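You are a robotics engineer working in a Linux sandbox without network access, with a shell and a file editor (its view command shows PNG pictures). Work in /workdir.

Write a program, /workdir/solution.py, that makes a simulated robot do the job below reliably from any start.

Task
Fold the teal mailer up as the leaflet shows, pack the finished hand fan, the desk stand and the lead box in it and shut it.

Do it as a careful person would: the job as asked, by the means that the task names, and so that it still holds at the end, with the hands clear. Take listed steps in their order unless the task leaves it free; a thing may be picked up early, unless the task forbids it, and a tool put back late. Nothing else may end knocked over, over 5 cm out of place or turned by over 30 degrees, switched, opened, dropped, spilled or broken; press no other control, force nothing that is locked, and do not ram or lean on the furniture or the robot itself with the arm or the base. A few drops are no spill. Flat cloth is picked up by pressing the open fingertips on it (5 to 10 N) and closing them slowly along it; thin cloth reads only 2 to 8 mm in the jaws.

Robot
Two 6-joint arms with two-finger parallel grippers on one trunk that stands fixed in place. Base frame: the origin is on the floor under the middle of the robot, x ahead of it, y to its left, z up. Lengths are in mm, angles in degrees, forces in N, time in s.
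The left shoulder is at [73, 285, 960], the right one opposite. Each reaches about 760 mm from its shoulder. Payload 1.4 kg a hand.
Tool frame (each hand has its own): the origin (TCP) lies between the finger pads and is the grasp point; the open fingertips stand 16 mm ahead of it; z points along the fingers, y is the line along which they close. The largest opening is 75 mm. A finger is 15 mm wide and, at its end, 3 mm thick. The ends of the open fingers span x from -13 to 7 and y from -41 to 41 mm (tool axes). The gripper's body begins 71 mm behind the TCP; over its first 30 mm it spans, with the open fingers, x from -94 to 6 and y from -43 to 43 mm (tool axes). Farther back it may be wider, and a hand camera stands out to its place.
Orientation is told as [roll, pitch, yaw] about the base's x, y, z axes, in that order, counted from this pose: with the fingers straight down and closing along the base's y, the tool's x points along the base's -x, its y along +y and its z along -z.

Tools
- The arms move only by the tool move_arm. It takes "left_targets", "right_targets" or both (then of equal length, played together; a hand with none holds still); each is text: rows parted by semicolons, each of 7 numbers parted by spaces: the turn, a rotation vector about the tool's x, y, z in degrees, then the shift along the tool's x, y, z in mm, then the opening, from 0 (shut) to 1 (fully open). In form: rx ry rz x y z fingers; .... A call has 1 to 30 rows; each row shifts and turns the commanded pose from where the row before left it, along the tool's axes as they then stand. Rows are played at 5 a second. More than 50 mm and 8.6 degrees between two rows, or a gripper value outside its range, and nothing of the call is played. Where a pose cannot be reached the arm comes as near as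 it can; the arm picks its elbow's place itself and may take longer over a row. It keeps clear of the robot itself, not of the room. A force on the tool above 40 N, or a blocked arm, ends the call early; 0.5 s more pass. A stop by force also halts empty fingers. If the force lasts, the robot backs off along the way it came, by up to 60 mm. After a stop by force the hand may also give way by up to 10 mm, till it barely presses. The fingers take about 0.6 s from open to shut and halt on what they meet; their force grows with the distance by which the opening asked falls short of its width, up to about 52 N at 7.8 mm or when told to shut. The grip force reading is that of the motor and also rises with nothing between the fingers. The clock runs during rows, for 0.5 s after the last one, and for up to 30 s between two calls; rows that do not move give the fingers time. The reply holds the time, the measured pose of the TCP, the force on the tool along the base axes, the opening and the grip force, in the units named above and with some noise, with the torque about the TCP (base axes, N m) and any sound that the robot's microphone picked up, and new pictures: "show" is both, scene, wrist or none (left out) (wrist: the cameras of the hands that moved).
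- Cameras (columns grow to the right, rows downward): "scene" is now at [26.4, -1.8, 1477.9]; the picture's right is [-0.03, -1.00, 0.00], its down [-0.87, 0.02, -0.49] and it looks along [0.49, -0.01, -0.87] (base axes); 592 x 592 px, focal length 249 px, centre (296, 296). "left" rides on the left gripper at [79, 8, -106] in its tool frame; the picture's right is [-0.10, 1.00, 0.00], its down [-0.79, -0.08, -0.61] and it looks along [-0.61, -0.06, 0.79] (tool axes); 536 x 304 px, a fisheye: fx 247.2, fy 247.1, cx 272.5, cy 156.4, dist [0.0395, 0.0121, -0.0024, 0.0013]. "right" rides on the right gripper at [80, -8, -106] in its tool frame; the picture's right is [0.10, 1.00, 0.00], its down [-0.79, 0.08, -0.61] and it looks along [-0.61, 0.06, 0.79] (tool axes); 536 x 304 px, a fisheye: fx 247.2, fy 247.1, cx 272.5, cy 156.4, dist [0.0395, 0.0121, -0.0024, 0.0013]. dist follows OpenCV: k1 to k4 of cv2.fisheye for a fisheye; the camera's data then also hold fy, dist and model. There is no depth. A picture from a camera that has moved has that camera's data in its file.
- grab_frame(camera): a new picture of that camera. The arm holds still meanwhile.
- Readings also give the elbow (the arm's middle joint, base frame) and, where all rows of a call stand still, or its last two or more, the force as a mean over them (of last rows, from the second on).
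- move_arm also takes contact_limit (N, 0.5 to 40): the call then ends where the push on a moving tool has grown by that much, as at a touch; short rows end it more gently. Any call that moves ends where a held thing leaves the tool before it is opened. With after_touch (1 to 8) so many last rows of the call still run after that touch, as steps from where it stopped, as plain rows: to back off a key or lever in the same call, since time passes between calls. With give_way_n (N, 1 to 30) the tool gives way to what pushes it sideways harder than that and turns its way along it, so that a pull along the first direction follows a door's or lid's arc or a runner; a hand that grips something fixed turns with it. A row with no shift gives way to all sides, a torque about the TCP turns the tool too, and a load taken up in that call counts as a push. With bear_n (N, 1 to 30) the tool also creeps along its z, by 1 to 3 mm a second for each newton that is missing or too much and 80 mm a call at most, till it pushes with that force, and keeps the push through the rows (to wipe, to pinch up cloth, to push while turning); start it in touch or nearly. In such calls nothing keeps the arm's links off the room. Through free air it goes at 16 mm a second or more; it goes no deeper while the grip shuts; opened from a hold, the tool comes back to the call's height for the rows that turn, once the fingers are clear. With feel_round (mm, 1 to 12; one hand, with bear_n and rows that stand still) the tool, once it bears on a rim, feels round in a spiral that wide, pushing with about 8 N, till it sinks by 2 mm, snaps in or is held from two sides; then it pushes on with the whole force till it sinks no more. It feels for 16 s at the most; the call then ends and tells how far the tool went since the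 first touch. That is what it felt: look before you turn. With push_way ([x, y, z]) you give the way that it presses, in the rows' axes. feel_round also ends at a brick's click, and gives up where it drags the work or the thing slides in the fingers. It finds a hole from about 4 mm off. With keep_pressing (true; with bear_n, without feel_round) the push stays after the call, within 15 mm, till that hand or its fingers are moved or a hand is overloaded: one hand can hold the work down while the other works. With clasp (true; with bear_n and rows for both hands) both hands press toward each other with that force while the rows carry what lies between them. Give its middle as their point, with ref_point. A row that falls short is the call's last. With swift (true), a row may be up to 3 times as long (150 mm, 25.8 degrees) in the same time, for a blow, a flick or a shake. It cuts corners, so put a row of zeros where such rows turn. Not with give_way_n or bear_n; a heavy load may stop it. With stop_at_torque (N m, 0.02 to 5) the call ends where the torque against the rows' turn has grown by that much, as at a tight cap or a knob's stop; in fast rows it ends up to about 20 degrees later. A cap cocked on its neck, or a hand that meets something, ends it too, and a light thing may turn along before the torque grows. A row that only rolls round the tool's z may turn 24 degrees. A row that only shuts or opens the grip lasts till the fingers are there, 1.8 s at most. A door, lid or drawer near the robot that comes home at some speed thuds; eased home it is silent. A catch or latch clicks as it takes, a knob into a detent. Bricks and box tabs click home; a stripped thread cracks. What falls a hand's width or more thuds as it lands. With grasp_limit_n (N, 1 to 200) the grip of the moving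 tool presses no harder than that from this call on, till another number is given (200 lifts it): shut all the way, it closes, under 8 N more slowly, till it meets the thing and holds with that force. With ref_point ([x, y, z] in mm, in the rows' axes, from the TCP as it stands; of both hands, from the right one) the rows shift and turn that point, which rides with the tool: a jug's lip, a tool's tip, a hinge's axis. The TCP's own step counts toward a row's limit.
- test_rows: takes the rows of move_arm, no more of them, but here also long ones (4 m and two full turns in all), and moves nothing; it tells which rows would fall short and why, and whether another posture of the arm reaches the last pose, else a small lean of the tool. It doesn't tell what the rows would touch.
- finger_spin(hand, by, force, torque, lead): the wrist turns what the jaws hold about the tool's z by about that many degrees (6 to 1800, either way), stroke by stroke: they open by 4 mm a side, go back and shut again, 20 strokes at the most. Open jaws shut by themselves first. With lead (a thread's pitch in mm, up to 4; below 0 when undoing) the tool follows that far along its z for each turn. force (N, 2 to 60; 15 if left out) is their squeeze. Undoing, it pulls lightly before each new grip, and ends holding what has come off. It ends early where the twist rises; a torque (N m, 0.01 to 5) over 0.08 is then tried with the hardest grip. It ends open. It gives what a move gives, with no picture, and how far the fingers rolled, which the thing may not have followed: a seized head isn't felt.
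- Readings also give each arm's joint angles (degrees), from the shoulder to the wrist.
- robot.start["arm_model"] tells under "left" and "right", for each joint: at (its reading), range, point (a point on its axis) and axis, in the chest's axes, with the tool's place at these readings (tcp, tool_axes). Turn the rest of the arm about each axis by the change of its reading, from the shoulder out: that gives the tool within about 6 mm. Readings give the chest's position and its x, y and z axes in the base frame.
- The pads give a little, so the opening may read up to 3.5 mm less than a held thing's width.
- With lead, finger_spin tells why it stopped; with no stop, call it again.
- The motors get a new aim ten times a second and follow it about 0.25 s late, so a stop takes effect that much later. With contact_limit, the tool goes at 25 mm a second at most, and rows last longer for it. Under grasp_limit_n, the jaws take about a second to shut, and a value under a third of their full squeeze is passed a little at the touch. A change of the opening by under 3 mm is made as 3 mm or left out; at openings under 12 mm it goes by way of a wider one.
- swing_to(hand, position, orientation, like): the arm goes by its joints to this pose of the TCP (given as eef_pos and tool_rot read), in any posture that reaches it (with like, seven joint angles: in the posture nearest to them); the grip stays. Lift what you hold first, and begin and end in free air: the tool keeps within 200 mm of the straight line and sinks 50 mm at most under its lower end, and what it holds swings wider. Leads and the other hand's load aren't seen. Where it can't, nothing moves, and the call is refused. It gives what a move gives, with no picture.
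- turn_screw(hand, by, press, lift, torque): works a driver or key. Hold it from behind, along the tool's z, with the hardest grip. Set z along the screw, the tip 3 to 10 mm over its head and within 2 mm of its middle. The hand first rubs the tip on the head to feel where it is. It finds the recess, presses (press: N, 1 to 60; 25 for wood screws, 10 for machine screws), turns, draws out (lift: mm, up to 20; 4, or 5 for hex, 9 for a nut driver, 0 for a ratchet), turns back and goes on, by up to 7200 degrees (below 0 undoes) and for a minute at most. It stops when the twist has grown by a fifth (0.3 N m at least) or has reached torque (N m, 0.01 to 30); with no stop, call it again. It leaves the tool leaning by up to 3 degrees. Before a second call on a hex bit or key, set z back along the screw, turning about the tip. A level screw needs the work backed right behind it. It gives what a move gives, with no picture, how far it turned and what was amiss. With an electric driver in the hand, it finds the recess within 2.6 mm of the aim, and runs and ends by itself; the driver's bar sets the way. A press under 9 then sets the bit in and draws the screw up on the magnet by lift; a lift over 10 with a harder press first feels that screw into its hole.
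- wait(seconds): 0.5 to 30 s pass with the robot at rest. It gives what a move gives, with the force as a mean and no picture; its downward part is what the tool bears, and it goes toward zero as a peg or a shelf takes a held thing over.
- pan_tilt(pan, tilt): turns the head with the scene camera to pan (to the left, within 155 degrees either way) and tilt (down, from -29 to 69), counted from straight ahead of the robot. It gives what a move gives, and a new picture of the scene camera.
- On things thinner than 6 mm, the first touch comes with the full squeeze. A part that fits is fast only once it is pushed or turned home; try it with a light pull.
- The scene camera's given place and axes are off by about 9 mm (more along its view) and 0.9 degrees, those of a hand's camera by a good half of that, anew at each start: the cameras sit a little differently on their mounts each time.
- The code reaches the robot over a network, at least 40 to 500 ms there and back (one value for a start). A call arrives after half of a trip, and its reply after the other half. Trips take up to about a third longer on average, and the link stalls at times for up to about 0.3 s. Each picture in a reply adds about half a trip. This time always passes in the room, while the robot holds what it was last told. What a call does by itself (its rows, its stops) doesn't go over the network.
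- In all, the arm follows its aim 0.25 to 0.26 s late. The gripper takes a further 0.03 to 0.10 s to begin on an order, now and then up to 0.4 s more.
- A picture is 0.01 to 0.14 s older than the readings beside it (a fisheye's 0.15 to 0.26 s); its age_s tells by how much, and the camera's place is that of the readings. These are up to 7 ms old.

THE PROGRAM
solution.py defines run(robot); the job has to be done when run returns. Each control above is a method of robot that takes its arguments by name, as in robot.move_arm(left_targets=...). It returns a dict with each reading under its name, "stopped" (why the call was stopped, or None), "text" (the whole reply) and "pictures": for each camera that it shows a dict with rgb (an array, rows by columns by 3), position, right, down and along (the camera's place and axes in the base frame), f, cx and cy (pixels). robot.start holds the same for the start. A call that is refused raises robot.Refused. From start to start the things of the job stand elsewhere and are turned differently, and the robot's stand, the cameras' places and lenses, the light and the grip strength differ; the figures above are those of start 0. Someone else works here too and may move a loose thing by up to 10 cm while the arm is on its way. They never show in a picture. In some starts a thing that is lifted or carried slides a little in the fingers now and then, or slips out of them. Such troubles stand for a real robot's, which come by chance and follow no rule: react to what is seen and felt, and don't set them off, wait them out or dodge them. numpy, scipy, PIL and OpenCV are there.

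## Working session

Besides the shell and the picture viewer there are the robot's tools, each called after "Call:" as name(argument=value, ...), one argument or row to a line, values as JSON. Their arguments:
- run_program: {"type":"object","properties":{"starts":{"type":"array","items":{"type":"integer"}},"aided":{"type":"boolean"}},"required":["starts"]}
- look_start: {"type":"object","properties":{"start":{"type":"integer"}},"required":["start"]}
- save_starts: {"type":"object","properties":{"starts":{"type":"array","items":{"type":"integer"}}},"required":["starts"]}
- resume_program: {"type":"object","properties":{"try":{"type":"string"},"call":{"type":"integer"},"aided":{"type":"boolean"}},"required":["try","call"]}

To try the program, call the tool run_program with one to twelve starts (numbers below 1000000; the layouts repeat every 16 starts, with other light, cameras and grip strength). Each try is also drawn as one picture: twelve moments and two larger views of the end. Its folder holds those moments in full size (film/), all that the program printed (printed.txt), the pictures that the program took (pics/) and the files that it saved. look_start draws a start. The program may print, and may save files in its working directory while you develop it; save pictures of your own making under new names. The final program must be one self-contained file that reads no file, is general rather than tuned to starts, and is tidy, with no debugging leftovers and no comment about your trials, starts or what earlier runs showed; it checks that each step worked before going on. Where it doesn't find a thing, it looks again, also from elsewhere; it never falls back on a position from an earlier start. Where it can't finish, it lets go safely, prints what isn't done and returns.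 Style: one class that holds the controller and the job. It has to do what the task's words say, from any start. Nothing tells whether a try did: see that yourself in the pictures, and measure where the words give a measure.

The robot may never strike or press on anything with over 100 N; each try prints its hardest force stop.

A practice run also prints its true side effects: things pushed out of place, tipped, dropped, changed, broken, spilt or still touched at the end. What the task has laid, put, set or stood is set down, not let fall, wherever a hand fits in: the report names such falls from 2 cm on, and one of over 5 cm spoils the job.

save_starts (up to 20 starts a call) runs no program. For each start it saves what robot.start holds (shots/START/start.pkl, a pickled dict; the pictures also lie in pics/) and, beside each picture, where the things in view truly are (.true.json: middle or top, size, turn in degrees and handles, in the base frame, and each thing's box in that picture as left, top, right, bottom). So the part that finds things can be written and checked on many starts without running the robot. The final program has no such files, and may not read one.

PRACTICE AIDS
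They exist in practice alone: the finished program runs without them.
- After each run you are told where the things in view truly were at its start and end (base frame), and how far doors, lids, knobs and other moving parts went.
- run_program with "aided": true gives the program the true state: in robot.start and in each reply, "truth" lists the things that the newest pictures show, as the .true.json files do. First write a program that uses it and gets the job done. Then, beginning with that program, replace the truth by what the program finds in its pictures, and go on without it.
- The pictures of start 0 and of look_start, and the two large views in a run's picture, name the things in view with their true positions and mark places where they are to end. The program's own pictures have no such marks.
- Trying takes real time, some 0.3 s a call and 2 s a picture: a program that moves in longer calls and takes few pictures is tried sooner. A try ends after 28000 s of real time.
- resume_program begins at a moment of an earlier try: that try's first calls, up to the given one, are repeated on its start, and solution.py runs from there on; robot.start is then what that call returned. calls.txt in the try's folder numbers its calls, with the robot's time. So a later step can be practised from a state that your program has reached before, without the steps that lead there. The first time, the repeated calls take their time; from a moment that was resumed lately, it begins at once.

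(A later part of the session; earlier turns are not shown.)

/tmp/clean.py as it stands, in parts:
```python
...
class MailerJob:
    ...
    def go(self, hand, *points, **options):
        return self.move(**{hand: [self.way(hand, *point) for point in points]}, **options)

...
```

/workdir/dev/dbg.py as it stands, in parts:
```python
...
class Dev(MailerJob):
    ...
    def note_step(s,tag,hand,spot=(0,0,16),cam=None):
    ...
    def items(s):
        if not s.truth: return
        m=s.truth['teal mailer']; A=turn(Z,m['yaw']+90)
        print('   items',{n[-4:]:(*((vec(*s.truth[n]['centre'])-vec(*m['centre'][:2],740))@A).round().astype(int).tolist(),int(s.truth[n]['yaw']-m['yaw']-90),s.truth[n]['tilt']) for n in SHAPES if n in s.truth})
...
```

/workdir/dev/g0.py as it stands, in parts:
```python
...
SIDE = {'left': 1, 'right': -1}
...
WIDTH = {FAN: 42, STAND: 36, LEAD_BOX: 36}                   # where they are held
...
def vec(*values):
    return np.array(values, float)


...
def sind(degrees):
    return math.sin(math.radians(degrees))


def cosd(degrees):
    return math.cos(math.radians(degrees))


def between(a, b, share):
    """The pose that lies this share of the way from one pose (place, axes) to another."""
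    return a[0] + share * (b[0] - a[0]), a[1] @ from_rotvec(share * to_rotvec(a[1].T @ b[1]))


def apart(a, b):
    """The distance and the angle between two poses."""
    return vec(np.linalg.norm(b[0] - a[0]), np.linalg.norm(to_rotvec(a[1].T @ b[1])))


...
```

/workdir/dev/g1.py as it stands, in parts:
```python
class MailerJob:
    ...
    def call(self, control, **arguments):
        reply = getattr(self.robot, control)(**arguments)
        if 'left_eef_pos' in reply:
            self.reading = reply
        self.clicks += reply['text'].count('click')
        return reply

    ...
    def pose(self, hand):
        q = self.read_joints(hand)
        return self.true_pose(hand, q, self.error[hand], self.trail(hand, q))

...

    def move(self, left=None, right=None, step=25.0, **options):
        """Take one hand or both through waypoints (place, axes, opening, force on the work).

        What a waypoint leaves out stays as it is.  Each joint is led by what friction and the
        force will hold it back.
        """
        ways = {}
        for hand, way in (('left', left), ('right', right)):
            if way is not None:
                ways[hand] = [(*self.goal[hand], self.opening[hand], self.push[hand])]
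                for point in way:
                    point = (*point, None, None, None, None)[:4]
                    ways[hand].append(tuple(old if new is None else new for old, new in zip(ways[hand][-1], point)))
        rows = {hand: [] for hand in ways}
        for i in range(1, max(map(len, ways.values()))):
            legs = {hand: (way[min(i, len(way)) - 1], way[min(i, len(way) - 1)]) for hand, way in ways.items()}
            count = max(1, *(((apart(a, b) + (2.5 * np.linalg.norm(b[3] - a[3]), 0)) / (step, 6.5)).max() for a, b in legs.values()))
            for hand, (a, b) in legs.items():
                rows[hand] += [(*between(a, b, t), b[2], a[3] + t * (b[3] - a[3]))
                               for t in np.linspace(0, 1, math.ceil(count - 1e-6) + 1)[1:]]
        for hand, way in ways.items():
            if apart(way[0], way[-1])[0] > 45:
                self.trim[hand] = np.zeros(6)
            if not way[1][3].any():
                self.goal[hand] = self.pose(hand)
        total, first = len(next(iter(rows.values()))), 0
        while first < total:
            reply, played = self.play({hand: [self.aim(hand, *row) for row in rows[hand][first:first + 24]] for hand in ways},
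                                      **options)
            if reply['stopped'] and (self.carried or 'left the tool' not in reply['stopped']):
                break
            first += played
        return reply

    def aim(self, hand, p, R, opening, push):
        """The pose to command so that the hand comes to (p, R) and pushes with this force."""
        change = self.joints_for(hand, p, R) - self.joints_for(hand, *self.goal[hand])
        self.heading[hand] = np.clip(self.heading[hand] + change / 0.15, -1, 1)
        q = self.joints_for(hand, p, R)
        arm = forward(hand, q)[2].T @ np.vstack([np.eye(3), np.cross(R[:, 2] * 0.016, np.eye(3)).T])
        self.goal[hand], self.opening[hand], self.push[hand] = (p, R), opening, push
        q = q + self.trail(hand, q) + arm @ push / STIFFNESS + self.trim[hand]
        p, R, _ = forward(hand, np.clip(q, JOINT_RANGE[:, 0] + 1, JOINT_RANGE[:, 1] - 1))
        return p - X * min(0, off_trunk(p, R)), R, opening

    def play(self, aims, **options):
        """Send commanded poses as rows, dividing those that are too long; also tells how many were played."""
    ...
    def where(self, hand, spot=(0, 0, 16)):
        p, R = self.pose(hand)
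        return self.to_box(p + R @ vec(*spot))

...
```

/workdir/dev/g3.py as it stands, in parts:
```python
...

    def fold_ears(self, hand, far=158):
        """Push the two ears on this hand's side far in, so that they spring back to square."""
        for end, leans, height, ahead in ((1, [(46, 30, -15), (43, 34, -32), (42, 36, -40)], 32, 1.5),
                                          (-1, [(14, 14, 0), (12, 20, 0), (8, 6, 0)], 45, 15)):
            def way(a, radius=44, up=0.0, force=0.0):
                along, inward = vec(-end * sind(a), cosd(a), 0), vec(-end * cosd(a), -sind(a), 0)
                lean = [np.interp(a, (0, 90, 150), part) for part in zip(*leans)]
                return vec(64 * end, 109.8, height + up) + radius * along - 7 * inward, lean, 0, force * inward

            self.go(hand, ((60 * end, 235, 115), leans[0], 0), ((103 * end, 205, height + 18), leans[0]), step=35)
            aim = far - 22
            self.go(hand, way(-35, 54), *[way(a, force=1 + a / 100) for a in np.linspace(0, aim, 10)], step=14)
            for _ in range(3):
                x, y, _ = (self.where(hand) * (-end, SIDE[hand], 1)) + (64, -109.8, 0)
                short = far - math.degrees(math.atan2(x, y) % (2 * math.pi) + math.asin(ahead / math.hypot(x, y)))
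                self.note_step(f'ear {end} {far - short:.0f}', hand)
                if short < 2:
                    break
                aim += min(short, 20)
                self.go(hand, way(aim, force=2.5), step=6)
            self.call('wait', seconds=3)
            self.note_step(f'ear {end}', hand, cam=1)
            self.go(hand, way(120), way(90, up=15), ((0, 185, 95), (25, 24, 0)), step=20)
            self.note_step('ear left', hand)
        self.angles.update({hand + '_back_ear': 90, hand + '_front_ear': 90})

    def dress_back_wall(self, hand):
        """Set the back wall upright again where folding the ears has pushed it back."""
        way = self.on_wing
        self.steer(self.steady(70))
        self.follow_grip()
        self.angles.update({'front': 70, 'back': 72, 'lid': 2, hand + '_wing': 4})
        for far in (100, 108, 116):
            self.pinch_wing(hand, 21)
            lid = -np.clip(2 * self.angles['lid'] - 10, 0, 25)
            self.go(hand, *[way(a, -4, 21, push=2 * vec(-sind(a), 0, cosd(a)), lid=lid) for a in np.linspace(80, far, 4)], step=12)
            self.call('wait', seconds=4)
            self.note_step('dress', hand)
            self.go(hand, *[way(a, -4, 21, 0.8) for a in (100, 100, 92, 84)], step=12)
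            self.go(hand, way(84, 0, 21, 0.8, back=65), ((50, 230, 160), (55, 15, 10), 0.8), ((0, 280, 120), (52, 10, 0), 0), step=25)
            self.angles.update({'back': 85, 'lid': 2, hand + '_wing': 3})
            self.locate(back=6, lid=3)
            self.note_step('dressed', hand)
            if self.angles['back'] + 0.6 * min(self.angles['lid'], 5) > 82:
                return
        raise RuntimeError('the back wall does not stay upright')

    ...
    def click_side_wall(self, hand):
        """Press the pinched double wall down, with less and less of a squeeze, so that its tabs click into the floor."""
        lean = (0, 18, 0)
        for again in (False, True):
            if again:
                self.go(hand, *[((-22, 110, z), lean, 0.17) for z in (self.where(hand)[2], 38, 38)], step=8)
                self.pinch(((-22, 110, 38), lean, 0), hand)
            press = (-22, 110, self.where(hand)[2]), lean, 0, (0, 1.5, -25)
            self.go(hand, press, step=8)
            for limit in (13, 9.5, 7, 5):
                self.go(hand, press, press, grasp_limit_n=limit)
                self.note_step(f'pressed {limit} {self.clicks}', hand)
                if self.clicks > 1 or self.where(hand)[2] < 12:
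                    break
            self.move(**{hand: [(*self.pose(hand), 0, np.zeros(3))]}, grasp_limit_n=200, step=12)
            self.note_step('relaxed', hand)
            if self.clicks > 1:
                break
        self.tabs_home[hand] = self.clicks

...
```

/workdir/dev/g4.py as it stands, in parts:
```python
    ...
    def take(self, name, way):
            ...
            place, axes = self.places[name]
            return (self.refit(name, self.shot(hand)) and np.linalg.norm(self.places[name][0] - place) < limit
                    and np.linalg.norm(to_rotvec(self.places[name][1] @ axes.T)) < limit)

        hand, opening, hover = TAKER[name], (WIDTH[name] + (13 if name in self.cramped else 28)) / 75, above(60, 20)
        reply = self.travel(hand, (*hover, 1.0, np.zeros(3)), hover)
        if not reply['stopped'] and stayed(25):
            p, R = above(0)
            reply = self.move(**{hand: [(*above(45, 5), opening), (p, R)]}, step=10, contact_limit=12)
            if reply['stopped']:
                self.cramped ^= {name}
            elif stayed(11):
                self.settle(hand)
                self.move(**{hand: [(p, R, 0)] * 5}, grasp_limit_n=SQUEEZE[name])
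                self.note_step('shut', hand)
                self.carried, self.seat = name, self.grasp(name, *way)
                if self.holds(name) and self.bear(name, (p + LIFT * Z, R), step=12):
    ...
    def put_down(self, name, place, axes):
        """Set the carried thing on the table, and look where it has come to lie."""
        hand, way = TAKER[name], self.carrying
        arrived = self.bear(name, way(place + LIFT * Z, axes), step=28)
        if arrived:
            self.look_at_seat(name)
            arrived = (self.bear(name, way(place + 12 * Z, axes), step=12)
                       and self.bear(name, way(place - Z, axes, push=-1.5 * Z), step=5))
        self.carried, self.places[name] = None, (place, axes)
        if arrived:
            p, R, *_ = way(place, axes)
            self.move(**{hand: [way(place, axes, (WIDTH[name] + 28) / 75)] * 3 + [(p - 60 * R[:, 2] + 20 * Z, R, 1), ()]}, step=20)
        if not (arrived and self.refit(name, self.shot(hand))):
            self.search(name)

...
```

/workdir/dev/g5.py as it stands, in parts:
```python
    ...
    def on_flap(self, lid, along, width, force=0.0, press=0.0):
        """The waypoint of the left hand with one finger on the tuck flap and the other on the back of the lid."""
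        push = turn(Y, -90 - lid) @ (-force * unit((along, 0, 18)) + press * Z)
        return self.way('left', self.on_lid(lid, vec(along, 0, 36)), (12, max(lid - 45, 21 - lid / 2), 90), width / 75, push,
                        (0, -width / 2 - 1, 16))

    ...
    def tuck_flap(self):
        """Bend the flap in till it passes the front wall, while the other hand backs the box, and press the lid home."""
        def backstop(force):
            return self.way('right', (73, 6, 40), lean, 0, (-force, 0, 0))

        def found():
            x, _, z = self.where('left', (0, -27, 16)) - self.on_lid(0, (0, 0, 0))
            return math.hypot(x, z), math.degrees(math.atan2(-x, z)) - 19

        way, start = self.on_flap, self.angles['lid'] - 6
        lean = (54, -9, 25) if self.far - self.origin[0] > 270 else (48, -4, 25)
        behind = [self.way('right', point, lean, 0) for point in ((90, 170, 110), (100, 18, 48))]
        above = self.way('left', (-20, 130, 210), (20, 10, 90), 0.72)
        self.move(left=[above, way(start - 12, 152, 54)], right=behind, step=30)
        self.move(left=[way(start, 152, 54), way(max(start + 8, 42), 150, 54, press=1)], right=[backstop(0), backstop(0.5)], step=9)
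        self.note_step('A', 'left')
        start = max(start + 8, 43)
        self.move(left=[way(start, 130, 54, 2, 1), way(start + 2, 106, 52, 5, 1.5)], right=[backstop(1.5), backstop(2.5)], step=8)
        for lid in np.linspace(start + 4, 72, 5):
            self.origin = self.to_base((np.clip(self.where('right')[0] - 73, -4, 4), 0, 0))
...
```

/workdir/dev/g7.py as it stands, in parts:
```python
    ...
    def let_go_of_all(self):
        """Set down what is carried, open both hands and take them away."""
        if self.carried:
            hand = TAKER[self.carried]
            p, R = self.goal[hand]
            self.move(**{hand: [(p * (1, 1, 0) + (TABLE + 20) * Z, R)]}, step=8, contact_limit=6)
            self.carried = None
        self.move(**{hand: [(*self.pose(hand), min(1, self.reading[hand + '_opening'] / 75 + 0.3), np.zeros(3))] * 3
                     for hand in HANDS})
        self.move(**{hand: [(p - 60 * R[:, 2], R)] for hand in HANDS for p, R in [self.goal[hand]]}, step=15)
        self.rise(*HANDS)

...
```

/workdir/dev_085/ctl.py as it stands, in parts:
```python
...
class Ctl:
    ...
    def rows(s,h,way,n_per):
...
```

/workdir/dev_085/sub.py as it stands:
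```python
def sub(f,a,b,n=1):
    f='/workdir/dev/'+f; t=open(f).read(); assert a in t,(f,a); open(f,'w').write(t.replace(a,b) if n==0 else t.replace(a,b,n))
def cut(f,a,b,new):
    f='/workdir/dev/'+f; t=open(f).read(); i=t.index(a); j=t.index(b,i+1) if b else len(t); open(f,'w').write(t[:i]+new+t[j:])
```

```bash
cd /workdir; cat > /tmp/e.py <<'E'
exec(open('/workdir/dev/sub.py').read())
# flap
sub('g5.py',"""        way, start = self.on_flap, self.angles['lid'] - 6
        lean = (54, -9, 25) if self.far - self.origin[0] > 270 else (48, -4, 25)
""","""        way, lean, start = self.on_flap, (51, -5, 25), self.angles['lid'] - 6
""")
sub('g5.py',"(73, 6, 40), lean","(73, 11, 40), lean")
sub('g5.py',"((90, 170, 110), (100, 18, 48))","((90, 170, 110), (100, 22, 48))")
sub('g5.py',"(12, max(lid - 45, 21 - lid / 2), 90), width / 75, push,","(17, max(lid - 45, 21 - lid / 2), 90), width / 75, push,")
# put down / lay
sub('g4.py',"""            self.move(**{hand: [way(place, axes, (WIDTH[name] + 28) / 75)] * 3 + [(p - 60 * R[:, 2] + 20 * Z, R, 1), ()]}, step=20)
""","""            self.move(**{hand: [way(place, axes)] + [(p + Z, R, (WIDTH[name] + 28) / 75)] * 3})
            self.move(**{hand: [(p - 60 * R[:, 2] + 20 * Z, R, 1), ()]}, step=20)
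""")
# move: go on after a knock
sub('g1.py',"""    def move(self, left=None, right=None, step=25.0, **options):
        \"\"\"Take one hand or both through waypoints (place, axes, opening, force on the work).

        What a waypoint leaves out stays as it is.  Each joint is led by what friction and the
        force will hold it back.
        \"\"\"
""","""    def move(self, left=None, right=None, step=25.0, insist=True, **options):
        \"\"\"Take one hand or both through waypoints (place, axes, opening, force on the work).

        What a waypoint leaves out stays as it is.  Each joint is led by what friction and the
        force will hold it back.  Where a touch on the table stops a hand on its course, it goes on once.
        \"\"\"
""")
sub('g1.py',"""        rows = {hand: [] for hand in ways}
""","""        rows, heads_for = {hand: [] for hand in ways}, []
""")
sub('g1.py',"""            count = max(1, *(((apart(a, b) + (2.5 * np.linalg.norm(b[3] - a[3]), 0)) / (step, 6.5)).max() for a, b in legs.values()))
            for hand, (a, b) in legs.items():
                rows[hand] += [(*between(a, b, t), b[2], a[3] + t * (b[3] - a[3]))
                               for t in np.linspace(0, 1, math.ceil(count - 1e-6) + 1)[1:]]
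""","""            lengths = [apart(a, b) + (2.5 * np.linalg.norm(b[3] - a[3]), 0) for a, b in legs.values()]
            count = max(1, math.ceil(np.max(np.divide(lengths, (step, 6.5))) - 1e-6))
            heads_for += [i] * count
            for hand, (a, b) in legs.items():
                rows[hand] += [(*between(a, b, t), b[2], a[3] + t * (b[3] - a[3])) for t in np.linspace(0, 1, count + 1)[1:]]
""")
cut('g1.py',"        total, first = len(next(iter(rows.values()))), 0\n","    def aim(self","""        done = 0
        while done < len(heads_for):
            aims = {hand: [self.aim(hand, *row) for row in rows[hand][done:done + 24]] for hand in ways}
            reply, played = self.play(aims, **options)
            done += played
            if reply['stopped'] and (self.carried or 'left the tool' not in reply['stopped']):
                break
        if (insist and 'at 40 N' in (reply['stopped'] or '')
                and all(apart(self.pose(hand), rows[hand][done - 1])[0] < 30 for hand in ways)):
            rest = {hand: way[min(heads_for[done - 1], len(way) - 1):] for hand, way in ways.items()}
            return self.move(**rest, step=step, insist=False, **options)
        return reply

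""")
sub('g3.py',"self.go(hand, press, press, grasp_limit_n=limit)","self.go(hand, press, press, grasp_limit_n=limit, insist=False)")
sub('g4.py',"step=10, contact_limit=12)","step=10, insist=False, contact_limit=12)")
sub('g4.py',"step=8, contact_limit=6)","step=8, insist=False, contact_limit=6)")
sub('g7.py',"step=8, contact_limit=6)","step=8, insist=False, contact_limit=6)")
# ears
cut('g3.py',"    def fold_ears(self","    def dress_back_wall",'''    def fold_ear(self, hand, end, far=158):
        """Push the back ear (end 1) or the front ear (end -1) far in, so that it springs back to square."""
        def way(a, radius=44, up=0.0, force=0.0):
            along, inward = vec(-end * sind(a), cosd(a), 0), vec(-end * cosd(a), -sind(a), 0)
            lean = [np.interp(a, (0, 90, 150), part) for part in zip(*leans)]
            return vec(64 * end, 109.8, height + up) + radius * along - 7 * inward, lean, 0, force * inward

        def short():
            x, y, _ = self.where(hand) * (-end, SIDE[hand], 1) + (64, -109.8, 0)
            return far + 90 - (math.degrees(math.atan2(x, y) + math.asin(ahead / max(math.hypot(x, y), 20))) + 90) % 360

        leans = [(46, 30, -15), (43, 34, -32), (42, 36, -40)] if end > 0 else [(14, 14, 0), (12, 20, 0), (8, 6, 0)]
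        height, ahead, clear = (32, 1.5, 127) if end > 0 else (45, 15, 103)
        behind = [((clear * end, 205, height + 18), leans[0]), ((clear * end, 152, height), leans[0])]
        for _ in range(3):
            self.go(hand, ((60 * end, 235, 115), leans[0], 0), behind[0], step=35)
            aim = far - 22
            self.go(hand, behind[1], *[way(a, force=1 + a / 100) for a in np.linspace(0, aim, 10)], step=14)
            for _ in range(3):
                self.note_step(f'ear {end} {far - short():.0f}', hand)
                if not 2 < short() < 60:
                    break
                aim += min(short(), 20)
                self.go(hand, way(aim, force=2.5), step=6)
            self.call('wait', seconds=3)
            missing = short()
            self.note_step(f'ear {end}', hand, cam=1)
            way_out = [way(120), way(90, up=15)] if missing < 90 else behind[::-1]
            self.go(hand, *way_out, ((0, 185, 95), (25, 24, 0)), step=20)
            self.note_step('ear left', hand)
            if missing < 12:
                return
        raise RuntimeError(f'an ear on the {hand} does not fold in')

    def fold_ears(self, hand):
        self.fold_ear(hand, 1)
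        self.fold_ear(hand, -1)
        self.angles.update({hand + '_back_ear': 90, hand + '_front_ear': 90})

''')
sub('g3.py',"0.6 * min(self.angles['lid'], 5) > 82:","0.6 * min(self.angles['lid'], 5) > 85:")
E
python3 /tmp/e.py; for d in runs/08[3-6]_start*; do grep -B1 "\] dressed" $d/log.txt | grep -oE "back=[0-9]+[-+][0-9]+ lid=[-0-9]+[-+][0-9]+" | tr '\n' ' '; echo -n "| "; done; grep -h "stopped in" runs/08[56]*/log.txt | grep -v "left the tool" | head; grep -h "\] ear -\?1:" -B1 runs/086*/log.txt | grep -oE "ear -?1 [0-9]+" | sort | uniq -c | tr '\n' ' '
```

```text
back=86+1 lid=2+0 | back=82+2 lid=1-1 | back=86+1 lid=6-0 | back=84+1 lid=5+0 | back=87+1 lid=2+1 | back=87+0 lid=1+1 | back=83+2 lid=5-1 | back=89+1 lid=3+1 | | back=85+3 lid=4-1 | back=91+0 lid=1+1 | back=90+0 lid=3+2 | back=91+0 lid=3+2 | back=88+1 lid=8+0 | back=88+2 lid=8-1 | back=89+0 lid=3+1 | back=90+1 lid=3+1 | back=89+1 lid=4+0 | back=88+0 lid=3+1 | back=87+1 lid=6+0 | back=91+0 lid=3+1 | back=88+1 lid=4+0 | back=91+0 lid=4+1 | back=90+1 lid=5+1 | back=87-0 lid=1+2 | back=91+1 lid=3+1 | back=89+2 lid=8-0 | back=86+0 lid=1+1 | back=90-0 lid=1+2 | back=90+0 lid=2+1 | back=88+1 lid=4+0 | back=88+1 lid=4+1 | back=87+0 lid=0+2 | back=90-0 lid=3+2 | back=92-1 lid=1+3 | back=92-0 lid=1+2 | back=87+3 lid=-0+1 | back=88+1 lid=1+0 | back=88+1 lid=4+2 |   # 132 stopped in row 2 (left hand):  at 40 N ; 
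  # 135 stopped in row 2 (right hand):  at 40 N ; 
  # 395 stopped in row 4 (right hand):  at 40 N ; 
  # 225 heard: click, click stopped in row 2 (left hand):  at 40 N ; 
  # 366 stopped in row 6 (left hand): the force on the tool changed by as much as was asked; the commanded pose now lies on the row's line, as far along as th
  # 78 stopped in row 2 (left hand):  at 40 N ; 
      3 ear -1 160       3 ear -1 161       1 ear -1 162       5 ear -1 163       4 ear -1 164       4 ear -1 165       1 ear -1 166       2 ear -1 167       2 ear 1 156       4 ear 1 157       7 ear 1 158       5 ear 1 159       1 ear 1 160       2 ear 1 161       1 ear 1 162       1 ear 1 332 
```

```bash
cd /workdir && ls dev && wc -l dev/g*.py
```

```text
all.py
base.py
cal.py
cal2.py
cal3.py
cal4.py
cal5.py
cal6.py
cal7.py
cl.py
clr.py
col.py
ctl.py
dbg.py
e1.py
e10.py
e11.py
e12.py
e13.py
e14.py
e15.py
e16.py
e17.py
e18.py
e19.py
e2.py
e20.py
e21.py
e22.py
e22_ok.py
e3.py
e30.py
e31.py
e4.py
e40.py
e5.py
e6.py
e7.py
e8.py
e9.py
ends.py
f.sh
final.py
fit0.py
fit1.py
fitf.py
fitk.py
fitk2.py
fitk3.py
fits.pkl
g0.py
g1.py
g2.py
g3.py
g4.py
g5.py
g6.py
g7.py
geo.py
jq.py
kin.py
layouts.pkl
lg.sh
mar.py
mk.py
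mk.sh
mock.py
off.py
offs.pkl
old_g2_a.txt
old_g2_b.txt
ov.py
peek.py
plan.py
res.sh
retry.sh
rr.py
sheet.py
short.py
sights
sim.py
sub.py
summ.py
t.py
t2.py
t3.py
t4.py
t5.py
t6.py
t7.py
t8.py
t9.py
t_ik.py
tips.py
tk.py
tp.py
tr.py
tv.py
vis.py
  327 dev/g0.py
  396 dev/g1.py
  255 dev/g2.py
  221 dev/g3.py
  243 dev/g4.py
  195 dev/g5.py
  133 dev/g6.py
   95 dev/g7.py
   16 dev/geo.py
 1881 total
```

```bash
cd /workdir && python3 dev/mock.py 2>&1 | tail -20; python3 dev/final.py /tmp/clean.py; wc -l /tmp/clean.py
```

```text
right 45 375 485 {'lift_lid': (-9, 219), 'bend_back_wall': (-1, 35), 'leave_side_wall': (31, 14, 2.4, 'm5', 'tf', [-30.0, 112.0, 53.0]), 'lay': (19, 136, 0.0, 'f-root', 'fw', [-17.0, -2.0, 26.0]), 'fold_flap': (7, 194), 'tuck_wings': (2, 173), 'tuck_flap': (3, 215)}
unused methods set() unused attrs set()
unknown self. set()
unused top set()
1798 lines; longest [136, 143, 144, 145, 149] over 120: 36
1797 /tmp/clean.py
```

```bash
cd /workdir && cp -r dev dev_089 && cat dev/mock.py | head -60; cat dev/final.py
```

```text
# kinematic dry run: python errors, reach margins, clearance from lid while packing
exec(open('/workdir/dev/sim.py').read())
class Robot:
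    class Refused(Exception): pass
    def __init__(r):
        r.pose={h:(vec(240,430*SIDE[h],960),DOWN) for h in HANDS}; r.o={h:75 for h in HANDS}; r.t=0; r.card={h:2.1 for h in HANDS}; r.watch=None; r.start=r.reply()
    def reply(r,text=''):
        d=dict(t=r.t,text=text,stopped=None,pictures={})
        for h in HANDS:
            p,R=r.pose[h]; d[h+'_eef_pos']=p; d[h+'_tool_rot']=Rotation.from_matrix(R@DOWN).as_euler('xyz',degrees=True)
            d[h+'_opening']=max(r.o[h],r.card[h]); d[h+'_grasp_force']=50; q=inverse(h,p,R); d[h+'_joint angles']=np.insert(q if q is not None else np.zeros(6),2,0)
        return d
    def move_arm(r,grasp_limit_n=None,contact_limit=None,**a):
        for h in HANDS:
            if h+'_targets' in a:
                rows=[np.array(x.split(),float) for x in a[h+'_targets'].split(';')]; assert len(rows)<=30
                for w in rows:
                    assert np.linalg.norm(w[:3])<=8.6 and np.linalg.norm(w[3:6])<=50 and 0<=w[6]<=1,w
                    p,R=r.pose[h]; r.pose[h]=p+R@w[3:6],R@from_rotvec(w[:3]); r.o[h]=75*w[6]
        r.t+=.5+.2*len(rows); return r.reply('click click' if grasp_limit_n==13 else '')
    def wait(r,seconds): r.t+=seconds; return r.reply()
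class M(MailerJob):
    worst={}
    def aim(s,h,p,R,o,push):
        import inspect
        f=[x.function for x in inspect.stack(0)[1:7] if x.function not in('move','go','both','steer','<listcomp>','<dictcomp>','travel','bear','pinch','settle')][0]
        w=s.worst.setdefault(f,[99,999,(999,)]); w[0]=min(w[0],slack(h,p,R)); w[1]=min(w[1],off_trunk(p,R))
        if f in('lay','leave_side_wall','hold_side_wall','look_from_side'):
            a=s.angles; A=dict(fw=90,bw=90,low=90,lwt=90,liw=90,row=90,rwt=90,riw=90,lid=a.get('lid',0),tf=a.get('flap',0),llw=a.get('left_wing',0),rlw=a.get('right_wing',0))
            Q={k:v@s.axes().T+s.origin for k,v in panels(A).items() if k in('lid','tf','llw','rlw')+(('fw',) if s.carried==FAN else ())}
            w[2]=min(w[2],(*gap(parts(h,p,R,max(o,s.robot.card[h]/75)),Q),s.to_box(p).round().tolist()))
        s.goalpose=p,R
        return super().aim(h,p,R,o,push*0)
    def note_step(s,*a,**k): pass
    two=mark=items=debug=note_step
    def shot(s,*a): return None
    def look_at_seat(s,n): return 0
    def refit(s,*a): return True
    def locate(s,pic=None,**d):
        if d.get("back")==15: s.angles.update(back=88,lid=1)
        return True
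    def roll_side_wall(s,h): s.robot.card[h]=8.5; super().roll_side_wall(h)
    def take(s,n,w): s.robot.card[TAKER[n]]=WIDTH[n]; return super().take(n,w)
    def shut(s): s.robot.card=dict(left=2.1,right=2.1); super().shut()
for first,y,x in (("right",45,375),):
    s=M(Robot()); M.worst={}; s.first=first; s.work=vec(385,y,TABLE); s.origin=vec(x,y,TABLE); s.far=700
    s.places={FAN:(vec(520,380,TABLE),turn(Z,-90)),STAND:(vec(500,-330,TABLE),turn(Z,90)),LEAD_BOX:(vec(590,y-190,TABLE),turn(Z,50))}
    for f in (s.fold_walls,s.fold_sides,s.pack_things,s.shut): f()
    print(first,y,x,round(s.robot.t),{k:(round(v[0]),round(v[1]),*(v[2] if v[2][0]<25 else ())) for k,v in s.worst.items() if v[0]<7 or v[1]<10 or v[2][0]<25})
s.carried=FAN; s.let_go_of_all()
#!/usr/bin/env python3
# builds the clean solution.py (or the file named) from dev/g*.py
import glob,re,ast,sys,builtins
src=''.join(open(f).read() for f in sorted(glob.glob('/workdir/dev/g[0-8].py')))
hook=re.compile(r'\s*self\.(note_step|two|items|mark|debug|located|spotted|seated|traced)\(')
lines=[l for l in src.split('\n') if not hook.match(l)]
src='\n'.join(lines).rstrip('\n')+'\n\n\ndef run(robot):\n    MailerJob(robot).do_job()\n'
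src=re.sub(r'([^\n])\n(    (?:def |@staticmethod))',lambda m:m.group(0) if re.search(r'(@staticmethod|:|""")$',src[:m.start()+1].rsplit('\n',1)[-1]) and True else m.group(1)+'\n\n'+m.group(2),src)
tree=ast.parse(src)
open(sys.argv[1] if len(sys.argv)>1 else '/workdir/solution.py','w').write(src)
# unused names
attrs={n.attr for n in ast.walk(tree) if isinstance(n,ast.Attribute) and isinstance(n.ctx,ast.Load)}
names={n.id for n in ast.walk(tree) if isinstance(n,ast.Name) and isinstance(n.ctx,ast.Load)}
cls=[n for n in tree.body if isinstance(n,ast.ClassDef)][0]
methods={f.name for f in cls.body if isinstance(f,ast.FunctionDef)}
stored={n.attr for n in ast.walk(tree) if isinstance(n,ast.Attribute) and isinstance(n.ctx,ast.Store)}
print('unused methods',methods-attrs-{'__init__'},'unused attrs',stored-attrs)
print('unknown self.',{n.attr for n in ast.walk(tree) if isinstance(n,ast.Attribute) and isinstance(n.value,ast.Name) and n.value.id=='self'}-methods-stored)
top={n.name for n in tree.body if isinstance(n,(ast.FunctionDef,ast.ClassDef))}|{t.id for n in tree.body if isinstance(n,ast.Assign) for t in ast.walk(n) if isinstance(t,ast.Name) and isinstance(t.ctx,ast.Store)}|{(a.asname or a.name) for n in tree.body if isinstance(n,(ast.Import,ast.ImportFrom)) for a in n.names}
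print('unused top',top-names-{'run'})
for f in [n for n in tree.body if isinstance(n,ast.FunctionDef)]+[n for n in cls.body if isinstance(n,ast.FunctionDef)]:
    st={n.id for n in ast.walk(f) if isinstance(n,ast.Name) and isinstance(n.ctx,ast.Store)}|{a.arg for n in ast.walk(f) if isinstance(n,ast.arguments) for a in n.args+n.kwonlyargs+[x for x in (n.vararg,n.kwarg) if x]}|{n.name for n in ast.walk(f) if isinstance(n,(ast.FunctionDef,ast.ExceptHandler)) and n is not f and n.name}
    ld={n.id for n in ast.walk(f) if isinstance(n,ast.Name) and isinstance(n.ctx,ast.Load)}
    if st-ld-{'_','self'}: print(f.name,'unused',st-ld-{'_','self'})
    if ld-st-top-set(dir(builtins)): print(f.name,'UNDEFINED',ld-st-top-set(dir(builtins)))
print(len(src.split('\n')),'lines; longest',sorted(map(len,src.split('\n')))[-5:],'over 120:',sum(len(l)>120 for l in src.split('\n')))
```

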